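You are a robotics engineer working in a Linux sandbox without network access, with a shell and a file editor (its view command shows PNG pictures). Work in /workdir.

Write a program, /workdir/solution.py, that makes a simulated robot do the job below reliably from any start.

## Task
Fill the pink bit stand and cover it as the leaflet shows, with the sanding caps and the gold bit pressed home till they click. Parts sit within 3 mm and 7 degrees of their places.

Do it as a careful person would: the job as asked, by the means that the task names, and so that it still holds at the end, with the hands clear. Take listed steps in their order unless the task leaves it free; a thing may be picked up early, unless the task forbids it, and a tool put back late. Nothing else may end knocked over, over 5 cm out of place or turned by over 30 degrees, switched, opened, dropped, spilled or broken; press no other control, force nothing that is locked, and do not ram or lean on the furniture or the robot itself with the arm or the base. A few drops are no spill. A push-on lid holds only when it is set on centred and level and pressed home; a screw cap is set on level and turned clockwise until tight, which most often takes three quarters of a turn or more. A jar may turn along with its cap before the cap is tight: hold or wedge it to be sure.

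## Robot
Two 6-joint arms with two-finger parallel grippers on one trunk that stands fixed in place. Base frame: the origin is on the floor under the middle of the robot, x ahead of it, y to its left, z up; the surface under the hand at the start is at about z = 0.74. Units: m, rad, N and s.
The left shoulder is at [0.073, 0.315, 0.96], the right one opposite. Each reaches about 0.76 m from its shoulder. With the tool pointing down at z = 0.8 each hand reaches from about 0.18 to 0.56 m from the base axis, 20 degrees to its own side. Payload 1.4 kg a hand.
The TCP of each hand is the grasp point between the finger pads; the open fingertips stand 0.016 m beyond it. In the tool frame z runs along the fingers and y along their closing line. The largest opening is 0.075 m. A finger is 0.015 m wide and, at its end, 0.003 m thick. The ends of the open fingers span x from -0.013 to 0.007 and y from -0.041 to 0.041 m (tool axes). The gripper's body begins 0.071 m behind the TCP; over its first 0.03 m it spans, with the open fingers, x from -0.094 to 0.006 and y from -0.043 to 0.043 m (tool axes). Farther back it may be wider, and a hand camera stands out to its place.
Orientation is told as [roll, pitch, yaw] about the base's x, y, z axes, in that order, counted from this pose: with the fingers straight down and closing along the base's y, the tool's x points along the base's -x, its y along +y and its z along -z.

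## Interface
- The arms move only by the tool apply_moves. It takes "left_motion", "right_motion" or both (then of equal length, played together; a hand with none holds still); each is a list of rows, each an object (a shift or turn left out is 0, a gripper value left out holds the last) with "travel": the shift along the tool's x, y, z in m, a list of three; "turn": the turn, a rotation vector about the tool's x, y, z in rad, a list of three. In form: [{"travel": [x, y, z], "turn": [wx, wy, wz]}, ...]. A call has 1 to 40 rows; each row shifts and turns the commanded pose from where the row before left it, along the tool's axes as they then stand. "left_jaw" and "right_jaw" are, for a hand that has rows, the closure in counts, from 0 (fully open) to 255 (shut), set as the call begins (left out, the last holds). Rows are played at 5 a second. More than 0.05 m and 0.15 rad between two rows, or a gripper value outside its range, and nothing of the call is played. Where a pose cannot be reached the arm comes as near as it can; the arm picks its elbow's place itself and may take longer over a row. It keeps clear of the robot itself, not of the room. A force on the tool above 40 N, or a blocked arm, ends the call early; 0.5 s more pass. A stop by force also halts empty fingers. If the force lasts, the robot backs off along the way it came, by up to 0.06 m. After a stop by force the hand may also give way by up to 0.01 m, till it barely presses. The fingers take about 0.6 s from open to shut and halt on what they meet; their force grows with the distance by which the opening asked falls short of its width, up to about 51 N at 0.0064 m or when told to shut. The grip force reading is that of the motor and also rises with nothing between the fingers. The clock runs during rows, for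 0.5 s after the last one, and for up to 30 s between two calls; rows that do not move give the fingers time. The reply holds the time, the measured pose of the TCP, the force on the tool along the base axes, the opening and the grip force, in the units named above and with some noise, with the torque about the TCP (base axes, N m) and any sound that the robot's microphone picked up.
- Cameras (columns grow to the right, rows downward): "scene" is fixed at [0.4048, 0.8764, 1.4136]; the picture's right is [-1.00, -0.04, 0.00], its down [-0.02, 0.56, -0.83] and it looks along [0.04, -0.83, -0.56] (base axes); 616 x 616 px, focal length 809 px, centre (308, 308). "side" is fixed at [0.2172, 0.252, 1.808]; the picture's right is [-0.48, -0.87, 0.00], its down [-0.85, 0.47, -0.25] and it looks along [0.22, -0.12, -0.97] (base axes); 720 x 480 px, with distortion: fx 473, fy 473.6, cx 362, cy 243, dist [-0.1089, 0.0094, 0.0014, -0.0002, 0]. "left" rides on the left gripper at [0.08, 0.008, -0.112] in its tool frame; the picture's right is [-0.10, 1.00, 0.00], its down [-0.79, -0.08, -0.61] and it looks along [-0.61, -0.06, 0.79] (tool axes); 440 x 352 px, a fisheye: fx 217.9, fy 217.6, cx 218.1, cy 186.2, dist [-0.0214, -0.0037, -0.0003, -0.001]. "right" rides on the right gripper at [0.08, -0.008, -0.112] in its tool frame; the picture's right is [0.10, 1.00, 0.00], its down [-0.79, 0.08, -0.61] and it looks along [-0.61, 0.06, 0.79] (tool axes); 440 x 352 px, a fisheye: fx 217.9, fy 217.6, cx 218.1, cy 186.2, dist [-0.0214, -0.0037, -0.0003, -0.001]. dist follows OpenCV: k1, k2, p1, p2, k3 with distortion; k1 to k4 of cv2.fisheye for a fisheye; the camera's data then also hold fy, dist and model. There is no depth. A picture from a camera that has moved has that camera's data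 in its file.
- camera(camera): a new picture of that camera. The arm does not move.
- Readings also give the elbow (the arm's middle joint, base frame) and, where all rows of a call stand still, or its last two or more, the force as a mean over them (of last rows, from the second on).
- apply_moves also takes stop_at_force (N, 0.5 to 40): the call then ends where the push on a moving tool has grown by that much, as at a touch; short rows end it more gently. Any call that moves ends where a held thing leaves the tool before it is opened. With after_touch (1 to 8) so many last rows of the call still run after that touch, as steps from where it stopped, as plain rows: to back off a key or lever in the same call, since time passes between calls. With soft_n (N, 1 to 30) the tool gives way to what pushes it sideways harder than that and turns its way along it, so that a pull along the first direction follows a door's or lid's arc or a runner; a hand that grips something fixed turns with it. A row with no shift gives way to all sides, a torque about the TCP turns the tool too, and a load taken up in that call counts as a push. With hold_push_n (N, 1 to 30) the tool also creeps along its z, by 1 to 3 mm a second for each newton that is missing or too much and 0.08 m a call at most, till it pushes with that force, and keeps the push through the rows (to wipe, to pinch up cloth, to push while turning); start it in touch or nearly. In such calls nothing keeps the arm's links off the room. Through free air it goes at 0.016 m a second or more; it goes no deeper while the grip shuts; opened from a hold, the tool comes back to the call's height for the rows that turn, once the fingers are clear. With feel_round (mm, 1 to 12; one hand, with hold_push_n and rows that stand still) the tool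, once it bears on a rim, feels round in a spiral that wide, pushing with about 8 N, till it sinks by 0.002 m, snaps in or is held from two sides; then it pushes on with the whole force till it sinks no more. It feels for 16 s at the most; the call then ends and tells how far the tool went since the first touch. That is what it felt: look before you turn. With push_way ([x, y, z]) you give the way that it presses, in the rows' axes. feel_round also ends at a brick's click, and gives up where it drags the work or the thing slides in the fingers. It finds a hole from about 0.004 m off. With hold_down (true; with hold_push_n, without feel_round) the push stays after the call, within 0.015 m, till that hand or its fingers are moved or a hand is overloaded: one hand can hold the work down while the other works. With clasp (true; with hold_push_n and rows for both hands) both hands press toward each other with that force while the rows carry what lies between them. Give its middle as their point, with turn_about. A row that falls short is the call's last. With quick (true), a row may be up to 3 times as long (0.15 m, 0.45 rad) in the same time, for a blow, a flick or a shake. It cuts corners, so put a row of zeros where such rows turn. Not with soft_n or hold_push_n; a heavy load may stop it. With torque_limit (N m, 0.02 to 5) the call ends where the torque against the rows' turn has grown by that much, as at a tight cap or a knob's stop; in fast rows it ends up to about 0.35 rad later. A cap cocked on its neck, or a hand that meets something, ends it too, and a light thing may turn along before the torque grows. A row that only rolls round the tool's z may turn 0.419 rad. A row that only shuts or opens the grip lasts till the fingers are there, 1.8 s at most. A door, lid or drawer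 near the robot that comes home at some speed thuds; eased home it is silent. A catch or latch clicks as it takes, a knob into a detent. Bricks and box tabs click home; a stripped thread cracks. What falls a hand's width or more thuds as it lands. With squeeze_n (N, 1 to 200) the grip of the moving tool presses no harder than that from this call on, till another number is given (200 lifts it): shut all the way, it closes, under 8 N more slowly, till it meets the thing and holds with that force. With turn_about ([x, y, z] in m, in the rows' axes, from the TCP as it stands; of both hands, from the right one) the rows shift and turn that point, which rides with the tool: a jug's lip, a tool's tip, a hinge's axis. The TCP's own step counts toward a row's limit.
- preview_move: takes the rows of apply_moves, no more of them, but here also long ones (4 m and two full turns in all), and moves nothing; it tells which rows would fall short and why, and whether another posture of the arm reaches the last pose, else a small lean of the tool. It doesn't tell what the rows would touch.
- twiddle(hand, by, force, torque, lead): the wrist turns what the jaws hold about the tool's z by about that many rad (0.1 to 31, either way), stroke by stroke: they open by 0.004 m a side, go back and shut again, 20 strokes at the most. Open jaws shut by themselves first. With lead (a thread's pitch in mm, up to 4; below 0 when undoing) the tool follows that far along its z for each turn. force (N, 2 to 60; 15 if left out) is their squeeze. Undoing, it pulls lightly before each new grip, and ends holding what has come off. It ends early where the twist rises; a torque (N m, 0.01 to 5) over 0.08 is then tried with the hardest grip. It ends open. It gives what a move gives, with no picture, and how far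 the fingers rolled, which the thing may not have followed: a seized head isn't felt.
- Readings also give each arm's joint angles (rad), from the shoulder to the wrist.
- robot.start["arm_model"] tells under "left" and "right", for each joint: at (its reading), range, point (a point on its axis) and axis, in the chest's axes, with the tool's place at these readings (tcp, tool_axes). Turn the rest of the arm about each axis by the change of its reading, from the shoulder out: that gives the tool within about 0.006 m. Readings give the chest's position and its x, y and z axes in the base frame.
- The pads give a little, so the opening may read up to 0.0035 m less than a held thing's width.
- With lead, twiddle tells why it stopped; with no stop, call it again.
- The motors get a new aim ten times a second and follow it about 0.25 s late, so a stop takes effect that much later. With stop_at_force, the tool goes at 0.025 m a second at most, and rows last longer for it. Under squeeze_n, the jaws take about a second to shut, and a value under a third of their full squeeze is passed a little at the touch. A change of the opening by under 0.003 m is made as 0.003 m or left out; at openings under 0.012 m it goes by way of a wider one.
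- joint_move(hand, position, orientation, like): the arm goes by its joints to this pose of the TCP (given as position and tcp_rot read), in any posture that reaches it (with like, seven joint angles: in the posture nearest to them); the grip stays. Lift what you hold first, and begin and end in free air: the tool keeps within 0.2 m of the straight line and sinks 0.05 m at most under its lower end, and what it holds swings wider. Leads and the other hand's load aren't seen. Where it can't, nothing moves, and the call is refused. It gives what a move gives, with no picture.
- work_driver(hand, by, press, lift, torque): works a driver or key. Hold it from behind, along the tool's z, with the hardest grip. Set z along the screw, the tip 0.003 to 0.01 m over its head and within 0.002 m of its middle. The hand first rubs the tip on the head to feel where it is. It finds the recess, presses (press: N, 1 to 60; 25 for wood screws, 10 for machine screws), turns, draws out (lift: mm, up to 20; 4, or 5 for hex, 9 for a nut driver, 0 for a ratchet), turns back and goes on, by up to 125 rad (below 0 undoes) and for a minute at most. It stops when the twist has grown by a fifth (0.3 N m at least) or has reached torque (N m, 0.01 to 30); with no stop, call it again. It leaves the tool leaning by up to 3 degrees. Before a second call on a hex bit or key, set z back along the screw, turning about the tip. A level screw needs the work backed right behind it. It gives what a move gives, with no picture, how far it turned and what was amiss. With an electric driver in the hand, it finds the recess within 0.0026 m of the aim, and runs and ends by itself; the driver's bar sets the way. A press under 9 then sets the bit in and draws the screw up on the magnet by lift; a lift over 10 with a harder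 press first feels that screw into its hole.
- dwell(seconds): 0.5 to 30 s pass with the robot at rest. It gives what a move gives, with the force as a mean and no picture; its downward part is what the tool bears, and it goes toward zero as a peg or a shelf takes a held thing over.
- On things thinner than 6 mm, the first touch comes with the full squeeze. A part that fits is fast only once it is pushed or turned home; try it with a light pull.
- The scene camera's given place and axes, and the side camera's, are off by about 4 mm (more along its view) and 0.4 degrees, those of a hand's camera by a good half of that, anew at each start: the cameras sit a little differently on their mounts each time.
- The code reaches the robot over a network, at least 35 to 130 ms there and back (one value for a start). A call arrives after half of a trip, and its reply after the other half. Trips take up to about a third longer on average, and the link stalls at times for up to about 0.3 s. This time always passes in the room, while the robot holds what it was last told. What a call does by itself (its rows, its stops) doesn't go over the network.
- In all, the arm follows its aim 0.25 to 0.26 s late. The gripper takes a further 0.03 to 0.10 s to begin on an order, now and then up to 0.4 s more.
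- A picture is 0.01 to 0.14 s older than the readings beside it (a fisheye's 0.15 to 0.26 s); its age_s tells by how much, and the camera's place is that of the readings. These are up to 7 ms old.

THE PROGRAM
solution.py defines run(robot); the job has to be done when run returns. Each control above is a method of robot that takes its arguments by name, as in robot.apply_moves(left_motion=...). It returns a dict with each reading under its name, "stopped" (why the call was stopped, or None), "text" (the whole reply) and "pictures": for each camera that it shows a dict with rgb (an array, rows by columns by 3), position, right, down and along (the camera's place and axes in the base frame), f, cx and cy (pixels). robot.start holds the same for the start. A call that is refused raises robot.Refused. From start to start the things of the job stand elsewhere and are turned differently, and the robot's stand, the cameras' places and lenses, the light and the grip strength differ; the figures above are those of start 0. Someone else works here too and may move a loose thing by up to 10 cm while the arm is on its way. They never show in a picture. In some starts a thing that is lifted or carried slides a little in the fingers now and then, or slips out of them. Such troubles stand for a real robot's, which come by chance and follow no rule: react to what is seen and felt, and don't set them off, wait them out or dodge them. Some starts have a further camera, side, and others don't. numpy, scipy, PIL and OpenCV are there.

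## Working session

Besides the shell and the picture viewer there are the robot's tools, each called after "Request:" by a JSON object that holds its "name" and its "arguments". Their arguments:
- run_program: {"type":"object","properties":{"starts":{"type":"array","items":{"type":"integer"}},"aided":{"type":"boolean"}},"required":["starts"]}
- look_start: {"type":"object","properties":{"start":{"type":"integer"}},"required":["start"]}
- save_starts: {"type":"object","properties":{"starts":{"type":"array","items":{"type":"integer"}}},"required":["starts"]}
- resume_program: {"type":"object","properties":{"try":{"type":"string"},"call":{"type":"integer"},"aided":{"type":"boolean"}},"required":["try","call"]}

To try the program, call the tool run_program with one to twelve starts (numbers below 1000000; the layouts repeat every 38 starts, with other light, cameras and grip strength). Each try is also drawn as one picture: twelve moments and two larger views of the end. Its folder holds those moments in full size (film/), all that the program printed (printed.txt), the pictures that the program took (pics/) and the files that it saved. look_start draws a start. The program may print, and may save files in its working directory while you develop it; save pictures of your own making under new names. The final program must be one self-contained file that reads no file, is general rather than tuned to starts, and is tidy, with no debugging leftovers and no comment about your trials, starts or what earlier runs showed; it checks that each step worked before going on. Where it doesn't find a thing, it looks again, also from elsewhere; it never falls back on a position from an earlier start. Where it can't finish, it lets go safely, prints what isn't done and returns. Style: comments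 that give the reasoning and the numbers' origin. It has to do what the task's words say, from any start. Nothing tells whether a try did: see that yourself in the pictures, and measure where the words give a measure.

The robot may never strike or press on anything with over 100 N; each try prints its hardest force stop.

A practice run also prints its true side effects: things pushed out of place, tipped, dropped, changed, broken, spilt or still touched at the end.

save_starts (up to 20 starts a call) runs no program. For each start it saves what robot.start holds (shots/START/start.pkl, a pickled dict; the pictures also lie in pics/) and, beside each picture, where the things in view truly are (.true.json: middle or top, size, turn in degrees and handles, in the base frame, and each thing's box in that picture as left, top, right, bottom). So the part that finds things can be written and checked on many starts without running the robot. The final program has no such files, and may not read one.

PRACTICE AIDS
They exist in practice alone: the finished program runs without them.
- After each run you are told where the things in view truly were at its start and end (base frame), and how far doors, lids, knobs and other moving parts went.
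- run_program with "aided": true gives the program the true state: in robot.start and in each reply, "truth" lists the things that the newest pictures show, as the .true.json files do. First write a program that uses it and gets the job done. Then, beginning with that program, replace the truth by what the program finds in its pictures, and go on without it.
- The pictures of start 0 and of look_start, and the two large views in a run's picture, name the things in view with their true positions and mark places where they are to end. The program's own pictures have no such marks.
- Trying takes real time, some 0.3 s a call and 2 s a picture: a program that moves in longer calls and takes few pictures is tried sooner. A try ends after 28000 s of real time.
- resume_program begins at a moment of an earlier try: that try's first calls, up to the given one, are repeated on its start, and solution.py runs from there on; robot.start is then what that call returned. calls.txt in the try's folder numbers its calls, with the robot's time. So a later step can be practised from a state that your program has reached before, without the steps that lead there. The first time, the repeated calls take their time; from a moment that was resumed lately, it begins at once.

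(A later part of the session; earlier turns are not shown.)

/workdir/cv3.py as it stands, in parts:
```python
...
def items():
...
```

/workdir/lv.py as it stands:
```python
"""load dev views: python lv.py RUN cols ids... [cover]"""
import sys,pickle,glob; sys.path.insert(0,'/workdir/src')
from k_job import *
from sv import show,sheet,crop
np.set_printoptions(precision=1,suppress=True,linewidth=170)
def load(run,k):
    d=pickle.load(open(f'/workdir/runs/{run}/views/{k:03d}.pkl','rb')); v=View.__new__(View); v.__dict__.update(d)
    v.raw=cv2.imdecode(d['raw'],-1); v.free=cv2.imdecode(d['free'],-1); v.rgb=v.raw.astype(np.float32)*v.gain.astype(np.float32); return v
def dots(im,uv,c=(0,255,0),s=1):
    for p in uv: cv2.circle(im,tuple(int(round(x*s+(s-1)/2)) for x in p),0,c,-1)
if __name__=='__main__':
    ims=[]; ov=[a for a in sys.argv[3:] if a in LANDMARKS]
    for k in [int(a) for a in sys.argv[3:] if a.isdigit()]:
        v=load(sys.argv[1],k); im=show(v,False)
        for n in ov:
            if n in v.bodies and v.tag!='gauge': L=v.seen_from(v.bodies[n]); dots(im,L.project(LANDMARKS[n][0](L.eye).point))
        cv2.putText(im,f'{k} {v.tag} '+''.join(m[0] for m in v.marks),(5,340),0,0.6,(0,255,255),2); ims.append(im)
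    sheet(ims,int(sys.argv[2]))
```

View /workdir/runs/055_start2011/film.png

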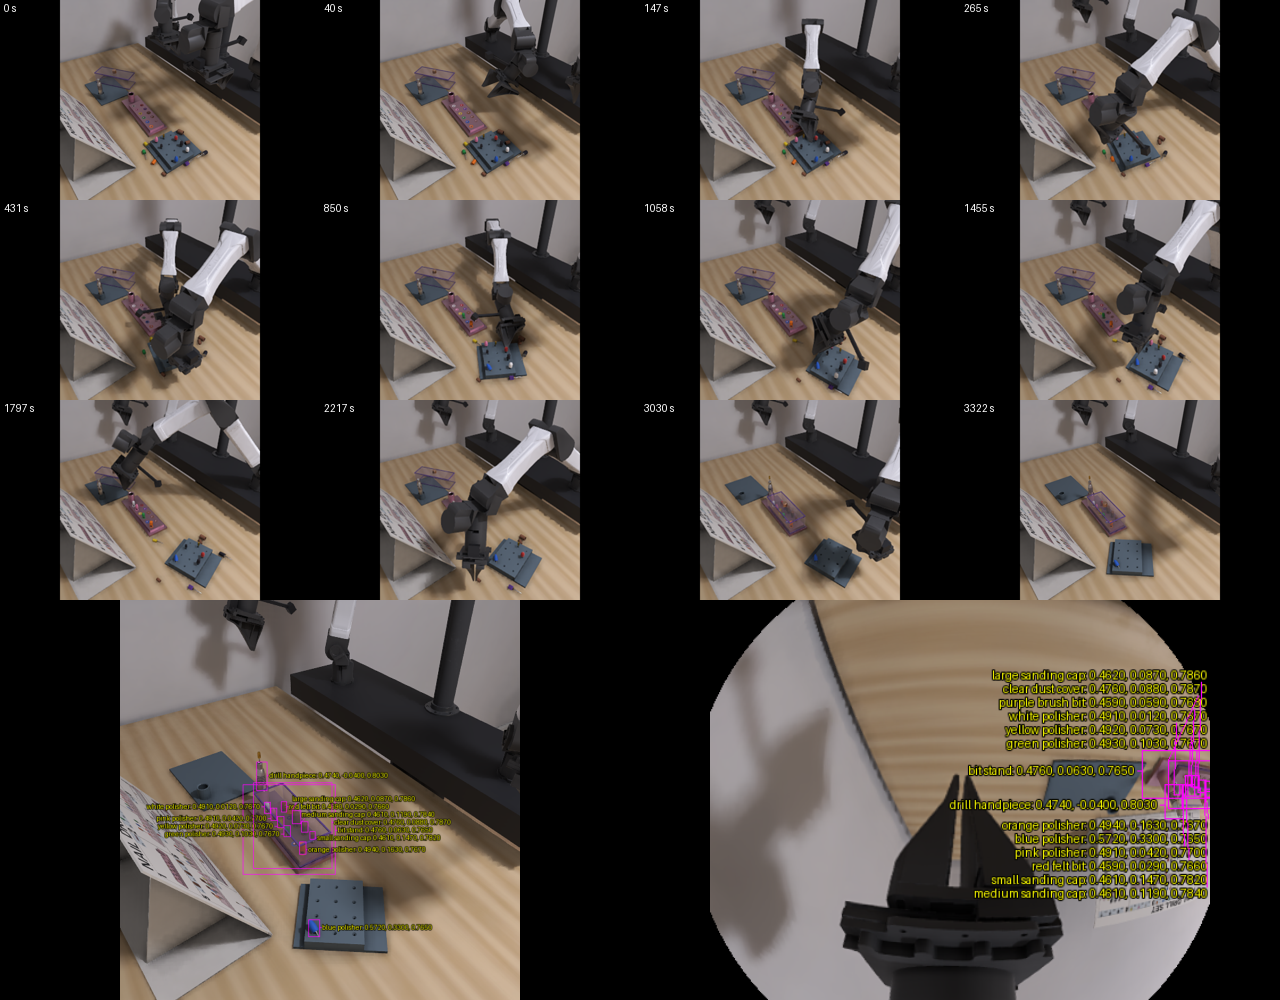

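```bash
cd /workdir; cat > t_hist.py <<'E'
from lv import *
import re
run=sys.argv[1]; names=sys.argv[4:]
for k in range(int(sys.argv[2]),int(sys.argv[3])):
    try: d=pickle.load(open(f'/workdir/runs/{run}/views/{k:03d}.pkl','rb'))
    except Exception: continue
    T=d['truth']; out=f"{k} {d['tag']} {d.get('hand','')}"
    for n in names:
        t=[v for kk,v in T.items() if kk.startswith(n)]
        if t: out+=f" | {n} {(np.array(t[0]['centre'])*1000).round().astype(int).tolist()} tilt {t[0]['tilt']} yaw {t[0]['yaw']}"
    B=d['bodies'].get('tray')
    if B is not None: out+=f" | tray {(B[:2,3]*1000).round().astype(int).tolist()} {np.degrees(np.arctan2(B[1,0],B[0,0])):.0f}"
    print(out)
E
grep -n "=====\|^  \[v\|SETBACK" runs/055_start2011/log.txt | awk '/=====|SETBACK/{print prev; print} {prev=$0}' | head -60 | cut -c1-120; OMP_NUM_THREADS=1 python t_hist.py 055_start2011 1 190 blue "small m" | awk 'NR%2==0' | cut -c1-170
```

```text
21:  [v16 look l ts call 40]
37:===== blue 1 t 87.8
84:  [v28 look l  call 91]
88:!!!!! SETBACK the left arm stopped: stopped in row 12 (left hand): the held thing left the tool; the commanded pose i
88:!!!!! SETBACK the left arm stopped: stopped in row 12 (left hand): the held thing left the tool; the commanded pose i
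89:!!!!! SETBACK the blue has to be taken anew
89:!!!!! SETBACK the blue has to be taken anew
90:===== orange 1 t 220.3
125:  [v40 look l s call 129]
127:===== blue 2 t 308.4
203:  [v60 look l  call 212]
207:!!!!! SETBACK the left arm stopped: stopped in row 12 (left hand): the held thing left the tool; the commanded pose 
207:!!!!! SETBACK the left arm stopped: stopped in row 12 (left hand): the held thing left the tool; the commanded pose 
208:!!!!! SETBACK the blue has to be taken anew
208:!!!!! SETBACK the blue has to be taken anew
209:===== orange 2 t 504.4
249:  [v76 look l s call 269]
251:===== green 1 t 618.3
274:  [v86 look l s call 319]
276:===== blue 3 t 694.0
308:  [v91 look l t call 359]
310:!!!!! SETBACK the blue is no longer where it was
310:!!!!! SETBACK the blue is no longer where it was
311:===== blue 4 t 758.5
364:  [v104 look l  call 421]
368:!!!!! SETBACK the left arm stopped: stopped in row 25 (left hand): the held thing left the tool; the commanded pose 
368:!!!!! SETBACK the left arm stopped: stopped in row 25 (left hand): the held thing left the tool; the commanded pose 
369:!!!!! SETBACK the blue has to be taken anew
369:!!!!! SETBACK the blue has to be taken anew
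370:===== blue 5 t 884.7
413:  [v115 look l t call 473]
415:!!!!! SETBACK the blue is no longer where it was
415:!!!!! SETBACK the blue is no longer where it was
416:===== blue 6 t 992.6
441:  [v126 down l  call 504]
445:!!!!! SETBACK the fingers did not close on the blue
445:!!!!! SETBACK the fingers did not close on the blue
446:===== blue 7 t 1070.6
550:  [v210 down l  call 682]
555:!!!!! SETBACK the left arm stopped: stopped in row 4 (left hand): the held thing left the tool; the commanded pose i
555:!!!!! SETBACK the left arm stopped: stopped in row 4 (left hand): the held thing left the tool; the commanded pose i
556:===== blue 8 t 1447.2
591:  [v228 down l  call 724]
594:!!!!! SETBACK the left arm stopped: stopped in row 5 (left hand): the held thing left the tool; the commanded pose i
594:!!!!! SETBACK the left arm stopped: stopped in row 5 (left hand): the held thing left the tool; the commanded pose i
597:!!!!! SETBACK the fingers did not close on the blue
597:!!!!! SETBACK the fingers did not close on the blue
598:===== blue 9 t 1543.1
609:  [v234 look r t call 742]
610:!!!!! SETBACK the tray is no longer where it was
610:!!!!! SETBACK the tray is no longer where it was
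611:===== pink 1 t 1578.7
657:  [v253 look l s call 847]
659:===== white 1 t 1732.6
684:  [v264 look l s call 893]
686:===== yellow 1 t 1801.8
701:  [v270 look l s call 911]
703:===== yellow 2 t 1844.9
724:  [v280 look l s call 954]
726:===== small mandrel 1 t 1919.3
2 look  | blue [513, 348, 769] tilt 1 yaw 23.0 | small m [522, 274, 765] tilt 0 yaw -90.0 | tray [494, 290] -0
4 look  | blue [513, 348, 769] tilt 1 yaw 23.0 | small m [522, 274, 765] tilt 0 yaw -90.0 | tray [494, 290] -0
6 look  | blue [513, 348, 769] tilt 1 yaw 23.0 | small m [522, 274, 765] tilt 0 yaw -90.0 | tray [494, 290] -0
8 look  | blue [513, 348, 769] tilt 1 yaw 23.0 | small m [522, 274, 765] tilt 0 yaw -90.0 | tray [494, 290] -0
10 look  | blue [513, 348, 769] tilt 1 yaw 23.0 | small m [522, 274, 765] tilt 0 yaw -90.0 | tray [494, 290] -0
12 look  | blue [513, 348, 769] tilt 1 yaw 23.0 | small m [522, 274, 765] tilt 0 yaw -90.0 | tray [494, 290] -0
14 look  | blue [513, 348, 769] tilt 1 yaw 23.0 | small m [522, 274, 765] tilt 0 yaw -90.0 | tray [494, 290] -0
16 look  | blue [513, 348, 769] tilt 1 yaw 23.0 | small m [522, 274, 765] tilt 0 yaw -90.0 | tray [494, 290] -0
18 look  | blue [513, 348, 769] tilt 1 yaw 23.0 | small m [522, 274, 765] tilt 0 yaw -90.0 | tray [494, 290] -0
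20 look  | blue [513, 348, 769] tilt 1 yaw 23.0 | small m [522, 274, 765] tilt 0 yaw -90.0 | tray [494, 290] -0
22 down  | blue [515, 346, 769] tilt 1 yaw 13.0 | small m [522, 275, 765] tilt 0 yaw -90.0 | tray [494, 290] -0
24 look  | blue [521, 343, 770] tilt 0 yaw 8.0 | small m [522, 272, 766] tilt 2 yaw -94.0 | tray [494, 289] -5
26 look  | blue [517, 339, 771] tilt 1 yaw 6.0 | small m [517, 266, 766] tilt 1 yaw -97.0 | tray [494, 289] -5
28 look  | blue [525, 338, 779] tilt 8 yaw 0.0 | small m [515, 267, 768] tilt 3 yaw -81.0 | tray [491, 290] -12
30 look  | blue [526, 337, 769] tilt 1 yaw 3.0 | small m [521, 265, 766] tilt 3 yaw -78.0 | tray [497, 287] -11
32 look  | blue [526, 337, 769] tilt 1 yaw 3.0 | small m [521, 265, 766] tilt 3 yaw -78.0 | tray [496, 287] -11
34 look  | blue [526, 337, 769] tilt 1 yaw 3.0 | small m [521, 265, 766] tilt 3 yaw -78.0 | tray [496, 287] -11
36 look  | blue [526, 337, 769] tilt 1 yaw 3.0 | small m [521, 265, 766] tilt 3 yaw -78.0 | tray [496, 287] -11
38 look  | blue [526, 337, 769] tilt 1 yaw 3.0 | small m [521, 265, 766] tilt 3 yaw -78.0 | tray [496, 287] -11
40 look  | blue [525, 337, 769] tilt 2 yaw 3.0 | small m [520, 266, 766] tilt 3 yaw -77.0 | tray [496, 287] -11
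42 look  | blue [525, 337, 769] tilt 2 yaw 3.0 | small m [520, 266, 766] tilt 3 yaw -77.0 | tray [496, 287] -11
44 look  | blue [525, 337, 769] tilt 2 yaw 3.0 | small m [520, 266, 766] tilt 3 yaw -77.0 | tray [496, 287] -11
46 down  | blue [524, 337, 769] tilt 1 yaw 3.0 | small m [520, 266, 765] tilt 4 yaw -77.0 | tray [496, 287] -10
48 look  | blue [533, 341, 770] tilt 3 yaw 0.0 | small m [523, 270, 765] tilt 0 yaw -81.0 | tray [496, 287] -10
50 look  | blue [533, 341, 771] tilt 3 yaw 0.0 | small m [523, 270, 765] tilt 0 yaw -81.0 | tray [496, 287] -10
52 look  | blue [532, 342, 772] tilt 2 yaw 0.0 | small m [523, 270, 765] tilt 0 yaw -80.0 | tray [496, 287] -10
54 look  | blue [539, 343, 773] tilt 2 yaw -18.0 | small m [521, 268, 765] tilt 0 yaw -87.0 | tray [496, 287] -10
56 look  | blue [539, 345, 774] tilt 3 yaw -9.0 | small m [520, 270, 765] tilt 0 yaw -89.0 | tray [500, 291] -20
58 look  | blue [537, 347, 775] tilt 12 yaw -8.0 | small m [519, 270, 765] tilt 0 yaw -88.0 | tray [500, 291] -20
60 look  | blue [536, 347, 776] tilt 12 yaw -8.0 | small m [519, 270, 765] tilt 0 yaw -88.0 | tray [500, 291] -20
62 look  | blue [540, 343, 773] tilt 22 yaw -4.0 | small m [524, 272, 766] tilt 3 yaw -86.0 | tray [503, 298] -19
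64 look  | blue [540, 343, 773] tilt 22 yaw -4.0 | small m [524, 272, 766] tilt 3 yaw -86.0 | tray [502, 298] -19
66 look  | blue [540, 343, 773] tilt 22 yaw -4.0 | small m [524, 272, 766] tilt 3 yaw -86.0 | tray [503, 299] -19
68 look  | blue [540, 343, 773] tilt 22 yaw -4.0 | small m [524, 272, 766] tilt 3 yaw -86.0 | tray [503, 298] -19
70 look  | blue [540, 343, 773] tilt 22 yaw -4.0 | small m [524, 272, 766] tilt 3 yaw -86.0 | tray [503, 298] -19
72 gauge  | blue [540, 343, 773] tilt 22 yaw -4.0 | small m [524, 272, 766] tilt 3 yaw -86.0 | tray [503, 298] -19
74 look  | blue [540, 343, 773] tilt 22 yaw -4.0 | small m [524, 272, 766] tilt 3 yaw -86.0 | tray [503, 298] -19
76 look  | blue [540, 343, 773] tilt 22 yaw -4.0 | small m [524, 272, 766] tilt 3 yaw -86.0 | tray [503, 298] -19
78 look  | blue [540, 343, 773] tilt 22 yaw -4.0 | small m [524, 272, 766] tilt 3 yaw -86.0 | tray [503, 298] -19
80 look  | blue [540, 343, 773] tilt 22 yaw -4.0 | small m [524, 272, 766] tilt 3 yaw -86.0 | tray [503, 298] -19
82 gauge  | blue [540, 343, 773] tilt 22 yaw -4.0 | small m [524, 272, 766] tilt 3 yaw -86.0 | tray [503, 298] -19
84 look  | blue [540, 343, 773] tilt 22 yaw -4.0 | small m [524, 272, 766] tilt 3 yaw -86.0 | tray [503, 298] -19
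86 look  | blue [540, 343, 773] tilt 22 yaw -4.0 | small m [524, 272, 766] tilt 3 yaw -86.0 | tray [503, 298] -19
88 look  | blue [540, 343, 773] tilt 22 yaw -4.0 | small m [524, 272, 766] tilt 3 yaw -86.0 | tray [503, 298] -19
90 look  | blue [541, 344, 772] tilt 23 yaw -4.0 | small m [524, 274, 766] tilt 3 yaw -86.0 | tray [503, 299] -19
92 look  | blue [545, 361, 765] tilt 49 yaw -3.0 | small m [517, 303, 765] tilt 4 yaw -95.0 | tray [500, 332] -28
94 look  | blue [545, 361, 765] tilt 49 yaw -3.0 | small m [517, 303, 765] tilt 4 yaw -95.0 | tray [500, 332] -28
96 look  | blue [545, 361, 765] tilt 49 yaw -3.0 | small m [517, 303, 765] tilt 4 yaw -95.0 | tray [500, 332] -28
98 look  | blue [545, 361, 765] tilt 49 yaw -3.0 | small m [517, 303, 765] tilt 4 yaw -95.0 | tray [500, 332] -28
100 look  | blue [545, 361, 765] tilt 49 yaw -3.0 | small m [517, 303, 765] tilt 4 yaw -95.0 | tray [500, 332] -28
102 look  | blue [547, 364, 765] tilt 48 yaw -3.0 | small m [518, 305, 765] tilt 4 yaw -95.0 | tray [500, 333] -29
104 look  | blue [549, 356, 765] tilt 46 yaw -19.0 | small m [503, 310, 766] tilt 2 yaw -113.0 | tray [500, 333] -29
106 look  | blue [549, 353, 763] tilt 48 yaw -24.0 | small m [504, 302, 765] tilt 4 yaw -113.0 | tray [496, 337] -46
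108 look  | blue [549, 353, 763] tilt 48 yaw -24.0 | small m [504, 302, 765] tilt 4 yaw -113.0 | tray [496, 337] -46
110 look  | blue [549, 353, 763] tilt 48 yaw -24.0 | small m [504, 302, 765] tilt 4 yaw -113.0 | tray [496, 337] -46
112 look  | blue [549, 353, 763] tilt 48 yaw -24.0 | small m [504, 302, 765] tilt 4 yaw -113.0 | tray [496, 337] -46
114 look  | blue [540, 367, 763] tilt 49 yaw -33.0 | small m [487, 325, 765] tilt 4 yaw -123.0 | tray [496, 337] -46
116 look  | blue [525, 374, 763] tilt 50 yaw -46.0 | small m [464, 347, 766] tilt 3 yaw -135.0 | tray [472, 383] -68
118 look  | blue [525, 374, 763] tilt 50 yaw -46.0 | small m [464, 347, 766] tilt 3 yaw -135.0 | tray [472, 383] -68
120 look  | blue [525, 374, 763] tilt 50 yaw -46.0 | small m [464, 347, 766] tilt 3 yaw -135.0 | tray [472, 383] -68
122 look  | blue [525, 374, 763] tilt 50 yaw -46.0 | small m [464, 347, 766] tilt 3 yaw -135.0 | tray [472, 383] -68
124 look  | blue [525, 374, 763] tilt 50 yaw -46.0 | small m [464, 347, 766] tilt 3 yaw -135.0 | tray [472, 383] -68
126 down  | blue [525, 374, 763] tilt 50 yaw -46.0 | small m [464, 347, 766] tilt 3 yaw -135.0 | tray [472, 383] -68
128 look  | blue [525, 374, 763] tilt 50 yaw -46.0 | small m [464, 347, 766] tilt 3 yaw -135.0 | tray [471, 383] -68
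130 look  | blue [525, 374, 763] tilt 50 yaw -46.0 | small m [464, 347, 766] tilt 3 yaw -135.0 | tray [471, 383] -68
132 look  | blue [525, 374, 763] tilt 50 yaw -46.0 | small m [464, 347, 766] tilt 3 yaw -135.0 | tray [471, 383] -68
134 look  | blue [525, 374, 763] tilt 50 yaw -46.0 | small m [464, 347, 766] tilt 3 yaw -135.0 | tray [471, 383] -68
136 look  | blue [525, 374, 763] tilt 50 yaw -46.0 | small m [464, 347, 766] tilt 3 yaw -135.0 | tray [471, 383] -68
138 look  | blue [525, 374, 763] tilt 50 yaw -46.0 | small m [464, 347, 766] tilt 3 yaw -135.0 | tray [471, 383] -68
140 look  | blue [525, 374, 763] tilt 50 yaw -46.0 | small m [464, 347, 766] tilt 3 yaw -135.0 | tray [471, 383] -68
142 look  | blue [525, 374, 763] tilt 50 yaw -46.0 | small m [464, 347, 766] tilt 3 yaw -135.0 | tray [471, 383] -68
144 look  | blue [525, 374, 763] tilt 50 yaw -46.0 | small m [464, 347, 766] tilt 3 yaw -135.0 | tray [471, 383] -68
146 look  | blue [525, 374, 763] tilt 50 yaw -46.0 | small m [464, 347, 766] tilt 3 yaw -135.0 | tray [471, 383] -68
148 look  | blue [525, 374, 763] tilt 50 yaw -46.0 | small m [464, 347, 766] tilt 3 yaw -135.0 | tray [471, 383] -68
150 look  | blue [525, 374, 763] tilt 50 yaw -46.0 | small m [464, 347, 766] tilt 3 yaw -135.0 | tray [471, 383] -68
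152 look  | blue [525, 374, 763] tilt 50 yaw -46.0 | small m [464, 347, 766] tilt 3 yaw -135.0 | tray [471, 383] -68
154 look  | blue [525, 374, 763] tilt 50 yaw -46.0 | small m [464, 347, 766] tilt 3 yaw -135.0 | tray [471, 383] -68
156 look  | blue [525, 374, 763] tilt 50 yaw -46.0 | small m [464, 347, 766] tilt 3 yaw -135.0 | tray [471, 383] -68
158 look  | blue [525, 374, 763] tilt 50 yaw -46.0 | small m [464, 347, 766] tilt 3 yaw -135.0 | tray [472, 383] -68
160 look  | blue [525, 374, 763] tilt 50 yaw -46.0 | small m [464, 347, 766] tilt 3 yaw -135.0 | tray [472, 383] -68
162 look  | blue [525, 374, 763] tilt 50 yaw -46.0 | small m [464, 347, 766] tilt 3 yaw -135.0 | tray [471, 383] -68
164 look  | blue [525, 374, 763] tilt 50 yaw -46.0 | small m [464, 347, 766] tilt 3 yaw -135.0 | tray [472, 383] -68
166 look  | blue [525, 374, 763] tilt 50 yaw -46.0 | small m [464, 347, 766] tilt 3 yaw -135.0 | tray [472, 383] -68
168 look  | blue [525, 374, 763] tilt 50 yaw -46.0 | small m [464, 347, 766] tilt 3 yaw -135.0 | tray [472, 383] -68
170 look  | blue [525, 374, 763] tilt 50 yaw -46.0 | small m [464, 347, 766] tilt 3 yaw -135.0 | tray [472, 383] -68
172 look  | blue [525, 374, 763] tilt 50 yaw -46.0 | small m [464, 347, 766] tilt 3 yaw -135.0 | tray [472, 383] -68
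174 look  | blue [525, 374, 763] tilt 50 yaw -46.0 | small m [464, 347, 766] tilt 3 yaw -135.0 | tray [472, 383] -68
176 look  | blue [525, 374, 763] tilt 50 yaw -46.0 | small m [464, 347, 766] tilt 3 yaw -135.0 | tray [472, 383] -68
178 look  | blue [525, 374, 763] tilt 50 yaw -46.0 | small m [464, 347, 766] tilt 3 yaw -135.0 | tray [472, 383] -68
180 look  | blue [525, 374, 763] tilt 50 yaw -46.0 | small m [464, 347, 766] tilt 3 yaw -135.0 | tray [472, 383] -68
182 look  | blue [525, 374, 763] tilt 50 yaw -46.0 | small m [464, 347, 766] tilt 3 yaw -135.0 | tray [471, 383] -68
184 look  | blue [525, 374, 763] tilt 50 yaw -46.0 | small m [464, 347, 766] tilt 3 yaw -135.0 | tray [471, 383] -68
186 look  | blue [525, 374, 763] tilt 50 yaw -46.0 | small m [464, 347, 766] tilt 3 yaw -135.0 | tray [471, 383] -68
188 look  | blue [525, 374, 763] tilt 50 yaw -46.0 | small m [464, 347, 766] tilt 3 yaw -135.0 | tray [471, 383] -68
```

```bash
cd /workdir; for r in runs/04[6-8]_start* runs/055_start*; do n=$(grep -c "^pin " $r/log.txt 2>/dev/null); if [ "$n" != 0 ]; then s=${r##*start}; echo "$r L$((s%38)): $(grep "^take\|^pin \|taken anew\|pull does" $r/log.txt | awk '/^take/{name=$2} /^pin/{printf "%s ", name} /anew/{printf "X "}')"; fi; done; ls -d runs/*_start35; sed -n 1,60p src/c_marks.py
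```

```text
runs/046_start12 L12: green 
runs/046_start26 L26: large X 
runs/046_start3 L3: orange 
runs/046_start31 L31: white 
runs/046_start33 L33: white 
runs/046_start34 L34: green 
runs/047_start1000 L12: green X green X green small purple 
runs/047_start1001 L13: purple 
runs/047_start1002 L14: white 
runs/048_start1140 L0: orange orange X orange X orange X orange 
runs/048_start1142 L2: green 
runs/048_start1143 L3: orange X orange red 
runs/048_start1144 L4: medium 
runs/048_start1145 L5: purple X purple X 
runs/048_start1146 L6: green yellow 
runs/048_start1150 L10: purple 
runs/048_start1152 L12: green X green green yellow yellow purple 
runs/048_start1153 L13: purple 
runs/048_start1154 L14: white 
runs/048_start1160 L20: medium 
runs/048_start1161 L21: green X white 
runs/055_start2000 L24: X large 
runs/055_start2002 L26: large purple 
runs/055_start2004 L28: blue pink 
runs/055_start2007 L31: white 
runs/055_start2009 L33: white 
runs/055_start2010 L34: green gold 
runs/055_start2011 L35: blue X blue X blue blue X blue blue 
runs/037_start35
runs/044_start35
from b_arm import *


# ---------------------------------------------------------------- the landmarks
# Sizes are measured from pictures, in frames under the middle of each block, plate or cover.

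STAND_TOP = 20 * MM
STAND_BOXES = [Box((-0.1035, -0.0423, 0), (0.152, 0.0423, 0.0077), "stand"),
               Box((-0.094, -0.0335, 0), (0.094, 0.0335, 0.019), "stand")]       # under its chamfer
STAND_FACE = Box((-0.0929, -0.0324, 0), (0.0929, 0.0324, STAND_TOP))
CUP = np.array([0.125, 0, 0.050])            # middle of the cup's rim
CUP_BOX = Box((0.110, -0.015, 0), (0.140, 0.015, 0.050), "stand")
STAND_COLOUR = np.array([120.0, 88.0, 96.0])
# The leaflet's plan: for each bit its hole (mm), and the radius and colour of the ring round it.
RINGS = {"orange": (-75, 16, 7.6, (180, 96, 58)), "blue": (-45, 16, 7.6, (61, 74, 139)),
         "green": (-15, 16, 7.6, (70, 112, 73)), "yellow": (15, 16, 7.6, (180, 153, 73)),
         "pink": (45, 16, 7.6, (183, 113, 141)), "white": (75, 16, 7.6, (189, 178, 181)),
         "small mandrel": (-60, -16, 6.1, (102, 67, 57)), "medium mandrel": (-30, -16, 7.3, (102, 67, 57)),
         "large mandrel": (0, -16, 8.7, (102, 67, 57)), "purple": (30, -16, 7.6, (86, 53, 107)),
         "red": (60, -16, 7.6, (137, 50, 54))}
HOLES = {name: np.array([x * MM, y * MM, STAND_TOP]) for name, (x, y, _, _) in RINGS.items()}

TRAY_TOP = 20 * MM
TRAY_BOXES = [Box((-0.0858, -0.0668, 0), (0.0662, 0.0668, 0.0055), "tray"),
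              Box((-0.049, -0.0666, 0), (0.049, 0.0666, 0.0206), "tray")]
TRAY_COLOUR = np.array([68.0, 77.0, 84.0])
TRAY_HOLES = grid(np.arange(-1, 2) * 0.032, np.arange(-1.5, 2) * 0.032, TRAY_TOP).reshape(-1, 3)
HOLE_DEPTH = 14 * MM                       # in both

PLATE_BOX = Box((-0.075, -0.105, 0), (0.075, 0.105, 0.006), "tray")
HOLDER = np.array([0.050, 0.061, 0.006])     # where the handpiece's foot stands on the plate
HOLDER_BOX = Box(HOLDER - (0.015, 0.015, 0), HOLDER + (0.015, 0.015, 0.032), "tray")

COVER_BOX = Box((-0.097, -0.036, 0), (0.097, 0.036, 0.059))
KNOB_BOX = Box((-0.009, -0.009, 0.059), (0.009, 0.009, 0.075))
COVER_RIM = np.array([0.0952, 0.0344, 0.058])      # a corner of the purple upper frame's centre line
PURPLE = unit([-0.1, -0.65, 0.75])         # colour weights that see it against wood, plate and stand
LIGHT = unit(np.ones(3))                   # colour weights that see brightness


def tint(colour, against):
    """Weights that see a colour but give zero for another one in any light or shade."""
    b = unit(against)
    return unit(colour - (colour @ b) * b)


class Edges:
    """Points on the edges of a thing: place, tangent, outward direction, the colour weights under
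    which the picture gets darker on the way out, and the number of the edge that each is on."""

    def __init__(self, point, tangent, outward, weight, group=0):
        self.point = np.reshape(point, (-1, 3))
        self.tangent, self.outward, self.weight = (
            np.broadcast_to(a, self.point.shape) for a in (tangent, outward, weight))
        self.group = np.broadcast_to(group, len(self.point))

    def fields(self):
        return self.point, self.tangent, self.outward, self.weight, self.group

    def only(self, keep):
```

```bash
cd /workdir; sed -n '276,312p;370,416p' runs/055_start2011/log.txt | grep -v "press \[" | cut -c1-140;  OMP_NUM_THREADS=1 python t_hist.py 055_start2011 88 94 blue "small m" | cut -c1-170; OMP_NUM_THREADS=1 python t_hist.py 055_start2011 111 118 blue "small m" | cut -c1-170; OMP_NUM_THREADS=1 python lv.py 055_start2011 3 89 90 91 113 114 115
```

```text
===== blue 3 t 694.0
  [v87 look l t call 321]
  [v88 look l ts call 323]
  [v89 look l t call 325]
  fit blue m0.74 [547, 339, 783] [0.18, -0.3, 0.94] err [-0.3 -0.2 -1.6] tilt 22
options [(np.float64(0.02), 'blue', True)]
take blue left risk 0.02 slant 11 w 12.0 open 32 z [-0.01, 0.23, -0.97] foot [ 3.5  0.  37.5] h [25.9]
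pin 0.31 [-60.1 -57.7 -17. ] [ 0.4  0.7 -0.5]
  aim off right 27 3.5
  [v90 look r st call 328]
  [v91 look l t call 359]
recheck 0.06 1.0 [0.8 0.8 0. ] ['tray']
!!!!! SETBACK the blue is no longer where it was
===== blue 4 t 758.5
  [v92 look l ts call 366]
===== blue 5 t 884.7
  [v105 look l ts call 430]
  [v106 look l t call 432]
  [v107 look l ts call 434]
  [v108 look l t call 436]
  [v109 look l t call 438]
  [v110 look l ts call 440]
  fit blue m0.47 [552, 348, 769] [0.06, 0.74, -0.67] err [ -2.9 -14.2  14.1] tilt 48
  fit yellow m0.55 [518, 220, 746] [0.55, -0.84, -0.01] err [-0.8  0.2  0.3] tilt 90
  fit pink m0.77 [486, 280, 781] [0.0, 0.0, 1.0] err [-0.3  0.  -0. ] tilt 4
  fit white m0.74 [509, 394, 779] [0.0, 0.0, 1.0] err [-0.5  0.3 -0.5] tilt 0
  fit red m0.66 [464, 348, 778] [0.0, 0.0, 1.0] err [-0.7 -0.6 -1. ] tilt 3
  fit small cap m0.51 [596, 362, 745] [-0.16, 0.99, -0.0] err [-1.3  1.5 -0.2] tilt 90
  fit medium cap m0.52 [382, 320, 746] [-0.5, -0.87, 0.01] err [-1.6 -2.  -0.6] tilt 90
  fit large cap m0.51 [360, 310, 748] [0.18, -0.98, -0.0] 
  fit small mandrel m0.60 [509, 303, 779] [0.0, 0.0, 1.0] err [-0.2  0.2 -0. ] tilt 4
  fit medium mandrel m0.61 [484, 371, 781] [0.0, 0.0, 1.0] err [-1.6  0.6 -0. ] tilt 4
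  fit large mandrel m0.70 [397, 377, 746] [-0.69, -0.73, -0.04] err [-1.3 -0.6 -1.1] tilt 93
  fit gold m0.64 [460, 304, 778] [0.0, 0.0, 1.0] 
  [v111 look l ts call 442]
  [v112 look l t call 444]
  [v113 look l t call 446]
  fit blue m0.50 [551, 345, 774] [-0.24, -0.36, 0.9] err [-0.5 -3.7  0.1] tilt 48
options [(np.float64(0.18), 'blue', True), (np.float64(0.26), 'blue', False)]
take blue left risk 0.18 slant -26 w 12.0 open 30 z [-0.0, -0.0, -1.0] foot [-13.    0.   36.1] h [22.1]
pin 0.43 [-97.2 -15.3  -7.6] [ 0.3  0.8 -0.5]
  aim off right 22 2.5
  [v114 look r s call 449]
  [v115 look l t call 473]
recheck 0.02 1.0 [-0.  -0.4  0. ] ['tray']
!!!!! SETBACK the blue is no longer where it was
===== blue 6 t 992.6
88 look  | blue [540, 343, 773] tilt 22 yaw -4.0 | small m [524, 272, 766] tilt 3 yaw -86.0 | tray [503, 298] -19
89 look  | blue [540, 343, 773] tilt 22 yaw -4.0 | small m [524, 272, 766] tilt 3 yaw -86.0 | tray [503, 298] -19
90 look  | blue [541, 344, 772] tilt 23 yaw -4.0 | small m [524, 274, 766] tilt 3 yaw -86.0 | tray [503, 299] -19
91 look  | blue [543, 358, 765] tilt 49 yaw -2.0 | small m [515, 300, 765] tilt 4 yaw -95.0 | tray [498, 330] -28
92 look  | blue [545, 361, 765] tilt 49 yaw -3.0 | small m [517, 303, 765] tilt 4 yaw -95.0 | tray [500, 332] -28
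93 look  | blue [545, 361, 765] tilt 49 yaw -3.0 | small m [517, 303, 765] tilt 4 yaw -95.0 | tray [500, 332] -28
111 look  | blue [549, 353, 763] tilt 48 yaw -24.0 | small m [504, 302, 765] tilt 4 yaw -113.0 | tray [496, 337] -46
112 look  | blue [549, 353, 763] tilt 48 yaw -24.0 | small m [504, 302, 765] tilt 4 yaw -113.0 | tray [496, 337] -46
113 look  | blue [549, 353, 763] tilt 48 yaw -24.0 | small m [504, 302, 765] tilt 4 yaw -113.0 | tray [496, 337] -46
114 look  | blue [540, 367, 763] tilt 49 yaw -33.0 | small m [487, 325, 765] tilt 4 yaw -123.0 | tray [496, 337] -46
115 look  | blue [525, 375, 763] tilt 49 yaw -46.0 | small m [465, 346, 765] tilt 4 yaw -135.0 | tray [472, 383] -68
116 look  | blue [525, 374, 763] tilt 50 yaw -46.0 | small m [464, 347, 766] tilt 3 yaw -135.0 | tray [472, 383] -68
117 look  | blue [525, 374, 763] tilt 50 yaw -46.0 | small m [464, 347, 766] tilt 3 yaw -135.0 | tray [472, 383] -68
```

View /workdir/view/a.png

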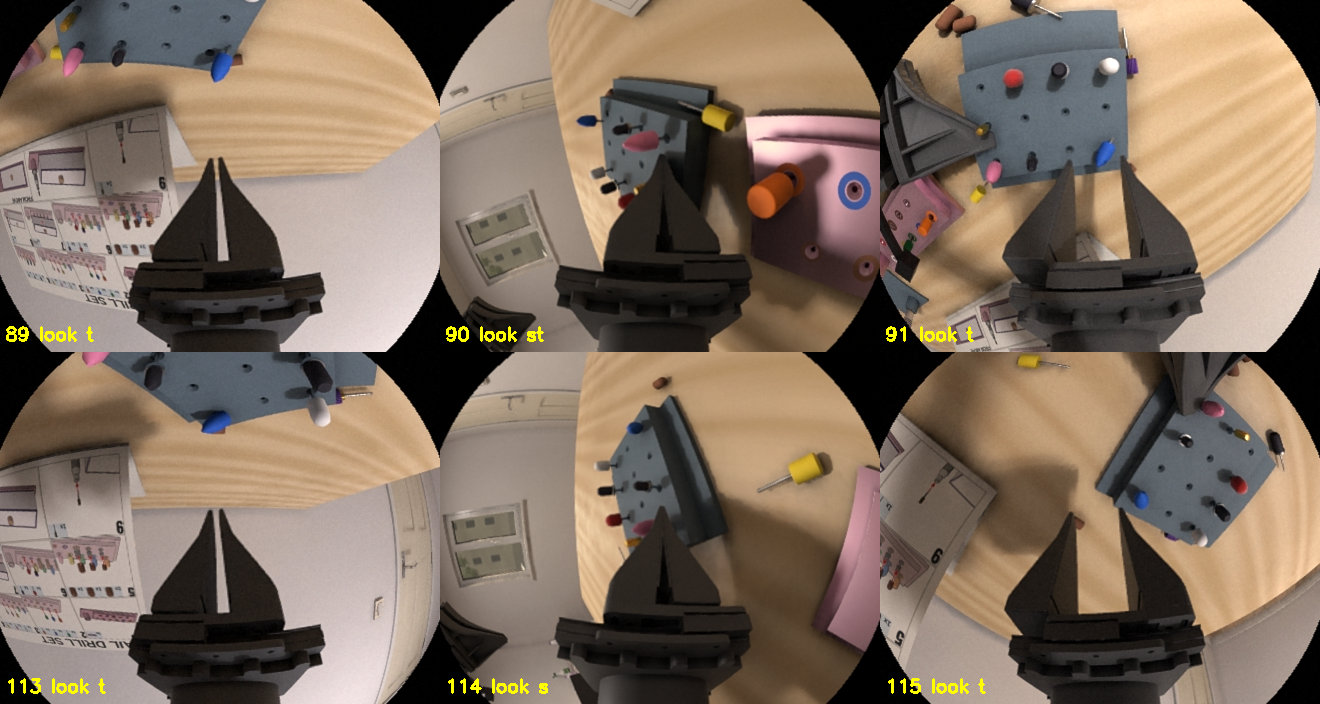

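```bash
cd /workdir; grep -n "def aim" -A8 devkit.py; grep -c "aim off" runs/04[78]_*/log.txt runs/055_*/log.txt | grep -v ":0"; grep -h "aim off" runs/055_start2011/log.txt | uniq -c | head -20; sed -n 1,3p runs/055_start2011/calls.txt | cut -c1-300; sed -n 212,226p runs/055_start2011/calls.txt | cut -c1-200; python - <<'E'
import pickle
d=pickle.load(open('/workdir/runs/055_start2011/views/090.pkl','rb')); print(d.keys())
E
```

```text
62:    def aim(s,rig,hand):
63-        d,a=s.G['gap'](rig.aim[hand],rig.arms[hand].read_pose(rig.q[hand]))
64-        if d>0.02 or a>0.09: s.log('  aim off',hand,round(d*1000),round(a*57.3,1))
runs/047_start1000/log.txt:2
runs/047_start1001/log.txt:2
runs/047_start1002/log.txt:2
runs/048_start1150/log.txt:1
runs/048_start1152/log.txt:17
runs/048_start1160/log.txt:1
runs/055_start2007/log.txt:3
runs/055_start2011/log.txt:6
      1   aim off right 26 3.7
      2   aim off right 27 3.5
      1   aim off right 28 3.6
      1   aim off right 22 2.5
      1   aim off right 21 2.3
1 2.6 s apply_moves
2 6.6 s apply_moves
3 6.6 s camera
212 490.5 s camera
213 493.7 s apply_moves
214 495.1 s apply_moves
215 496.6 s apply_moves
216 500.6 s apply_moves
217 503.1 s apply_moves
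218 504.4 s apply_moves
219 511.2 s apply_moves
220 514.4 s apply_moves
221 514.4 s camera
222 519.0 s apply_moves
223 519.1 s camera
224 526.5 s apply_moves
225 526.5 s camera
226 529.5 s apply_moves
dict_keys(['camera', 'raw', 'focal', 'centre', 'model', 'dist', 'told', 'pose', 'free', 'marks', 'shared', 'gain', 'poses', 'openings', 'bodies', 'tag', 'truth', 'X', 'call', 'parts'])
```

```bash
cd /workdir; for r in 047_start1000 047_start1001 047_start1002 048_start1150 048_start1152 048_start1160 055_start2007; do echo "## $r"; grep -v "^  \[v\|press\|tray share\|^draw\|  fit" runs/$r/log.txt | grep -B2 "aim off" | cut -c1-110 | head -14; done; cat devkit.py | sed -n 1,62p
```

```text
## 047_start1000
  shut 200 8.4 56.2 [-1.1, 0.8, 0.7] t 1619.9
width 8.4 planned 9.0
  aim off right 45 9.4
  aim off right 61 9.6
## 047_start1001
  shut 200 10.7 46.9 [-2.0, -1.7, -0.2] t 1491.9
width 10.7 planned 12.0
  aim off right 41 8.5
  aim off right 46 8.5
## 047_start1002
  shut 200 10.5 50.1 [1.3, 0.0, 1.0] t 522.7
width 10.5 planned 12.0
  aim off right 43 8.5
  aim off right 54 8.7
## 048_start1150
   << 1266 ['heard: snap'] None
   <<< ["left hand out of reach, approached as far as the arm can: row 1 (row 1: the arm can't take that pose 
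  aim off left 23 0.1
## 048_start1152
take yellow left risk 0.01 slant 8 w 12.0 open 28 z [0.13, -0.05, -0.99] foot [ 2.6  0.  37.7] h [26.7]
pin 0.22 [-54.9 -22.1 -12.8] [ 0.7  0.4 -0.6]
  aim off right 23 2.9
--
width 10.8 planned 12.0
   tray lift [-0.3 -0.9  1.8]
  aim off right 23 2.5
--
  shut 200 10.5 56.4 [-0.4, 3.2, 5.0] t 1842.5
width 10.5 planned 12.0
  aim off right 22 2.4
--
width 6.6 planned 6.6
   tray lift [0.4 0.7 0.1]
## 048_start1160
   << 1151 ['heard: snap'] None
   <<< ["right hand out of reach, approached as far as the arm can: row 1 (row 1: the arm can't take that pose
  aim off right 20 0.2
## 055_start2007
   << 1174 ['heard: snap'] None
   <<< ["left hand out of reach, approached as far as the arm can: row 1 (row 1: the arm can't take that pose 
  aim off left 23 0.2
  aim off left 22 0.2
seat gold 0.14 0.4 2.53 [-2.4 -2.1 -0.7] 6
  aim off left 22 0.4
"""dev only: logging object DEV, given the solution's globals"""
import os,pickle,time,copy,traceback,numpy as np,cv2
np.set_printoptions(precision=1,suppress=True,linewidth=200)
def key(n): return n.replace(' polisher','').replace(' brush bit','').replace(' felt bit','').replace('sanding ','').replace('drill ','').replace('clear dust ','').replace('bit ','')
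class Spy:
    def __init__(s,robot,D): s.r=robot; s.D=D; s.Refused=robot.Refused; s.start=robot.start; s.n=0; s.note(robot.start)
    def note(s,r):
        if r.get('time_s',0)>s.D.cap: s.D.log('!!!!! SETBACK DEV CAP'); raise SystemExit
        for t in r.get('truth',[]): s.D.T[key(t['name'])]=t; s.D.Tn[key(t['name'])]=s.n
        odd=[l for l in r.get('text','').splitlines() if l.startswith(('heard','stopped'))]
        if 'out of reach' in r.get('text',''): s.D.log('   <<<',[l[:400] for l in r['text'].splitlines() if 'reach' in l])
        if odd or r.get('stopped'): s.D.log('   <<',s.n,odd,r.get('stopped'))
        return r
    def camera(s,camera): s.n+=1; return s.note(s.r.camera(camera=camera))
    def apply_moves(s,**k): s.n+=1; return s.note(s.r.apply_moves(**k))
    def dwell(s,**k): s.n+=1; return s.note(s.r.dwell(**k))
class Dev:
    def __init__(s,G):
        s.cap=3900; s.G=G; s.f=open('log.txt','a'); s.T={}; s.Tn={}; s.k=0; s.X=None; s.job=None; os.makedirs('views',exist_ok=True)
        s.start=int(os.getcwd().split('start')[-1]) if 'start' in os.getcwd() else -1
    def wrap(s,robot): s.spy=Spy(robot,s); s.T0=dict(s.T); return s.spy
    def log(s,*a):
        a=[round(float(x),2) if isinstance(x,(float,np.floating)) else x for x in a]
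        print(*a,file=s.f,flush=True)
    def save(s,v,tag,**extra):
        rig=s.job.rig; d=dict(v.__dict__); d.pop('rgb'); d['shared']={}; d['raw']=cv2.imencode('.png',v.raw)[1]; d['free']=cv2.imencode('.png',v.free)[1]
        d.update(gain=rig.gain[v.camera].copy(),poses={h:rig.pose(h) for h in rig.q},openings={h:rig.opening(h) for h in rig.q},bodies={n:rig.tracker.body(n) for n in rig.tracker.anchor},
                 tag=tag,truth=dict(s.T),X=s.world(),call=s.spy.n,parts={n:(p.centre,p.axis) for n,p in s.job.parts.items()},**extra)
        s.k+=1; pickle.dump(d,open(f'views/{s.k:03d}.pkl','wb')); s.log(f'  [v{s.k} {tag} {v.camera[0]} {"".join(m[0] for m in v.marks)} call {s.spy.n}]')
    def view(s,v,scene): s.save(v,'look')
    def snap(s,hand,tag,scene): s.save(s.job.rig.picture(hand),tag)
    def world(s):
        G=s.G; T=s.job.tracker
        if 'stand' in s.T and 'stand' in T.anchor and (s.X is None or s.k<16):
            st=s.T['stand']; S=T.body('stand')
            c=[G['flat_frame'](*st['centre'][:2],st['yaw']*G['DEG']+k*np.pi)@G['frame'](None,(-0.0243,0,0)) for k in (0,1)]
            St=min(c,key=lambda M:G['gap'](M,S)[1]); s.X=G['flat_frame'](S[0,3],S[1,3],np.arctan2(S[1,0],S[0,0]))@G['inverse'](St)
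        return s.X
    def true(s,name):
        if name not in s.T or s.world() is None: return None
        t=s.T[name]; y=np.radians(t['yaw']+90); tl=np.radians(t['tilt'])
        return s.G['carry'](s.X,t['centre']),s.X[:3,:3]@np.array([np.cos(y)*np.sin(tl),np.sin(y)*np.sin(tl),np.cos(tl)]),t
    def fit(s,part,fit,scene):
        t=s.true(part.name); e=''
        if t: e=f'err {(part.point(part.length/2)-t[0])*1000} tilt {t[2]["tilt"]}'
        s.log('  fit',part.name,f'm{fit.merit:.2f}',(part.centre*1000).round().astype(int).tolist(),part.axis.round(2).tolist(),e)
    def plan(s,tag,part,p):
        if p.pose is None: return s.log(tag,part.name,'none')
        s.log(tag,part.name,p.hand,f'risk {p.risk:.2f} slant {s.G["slant_of"](p.held)*57.3:.0f} w {p.width*1000:.1f} open {p.opening*1000:.0f} z',p.pose[:3,2].round(2).tolist(),'foot',p.held[:3,3]*1000,'h',s.G['height_of_hand'](p.pose[None],p.opening)*1000)
    def gauge(s,view,fits,grip,width):
        if view is None: return s.log('  gauge: no fingers')
        s.save(view,'gauge',expected=grip.held,width=width,fits=[(a,M,p.name) for a,M,p in fits])
        for a,M,p in fits: s.log('  gauge',p.name,round(a,2),'foot shift',(M[:3,3]-grip.held[:3,3])*1000,'swing',round((s.G['slant_of'](M)-s.G['slant_of'](grip.held))*57.3))
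    def truth(s,part,job,foot): return ''
    def cover(s,tag,job):
        t=s.true('cover'); C=job.tracker.body('cover'); e=''
        if t: e=f'err {(s.G["carry"](C,(0,0,0.0375))-t[0])*1000} yaw {(np.degrees(np.arctan2(C[1,0],C[0,0])-np.arctan2(s.X[1,0],s.X[0,0]))-t[2]["yaw"]+90)%180-90:.1f} tilt {np.degrees(s.G["angle"](C[:3,2],(0,0,1))):.1f}/{t[2]["tilt"]}'
        s.log('  cover',tag,(C[:3,3]*1000).round(1).tolist(),e)
    def draw(s,job,ahead,drawn,tray):
        rig=job.rig; h=job.grip.hand; t=s.T.get(job.part.name,{}); G=s.G
        s.log('draw t',round(rig.reply['time_s']),'ahead',round(ahead*1000,1),'drawn',round(drawn*1000,1),'F',rig.reply[h+'_contact_force'],'pin',rig.push(G['OTHER'][h]),'op',rig.opening(h)*1000,'tilt',np.degrees(G['angle'](tray[:3,2],(0,0,1))),'true',t.get('centre'),t.get('tilt'),'ref',s.T.get('small mandrel',{}).get('centre'))
    def aim(s,rig,hand):
```

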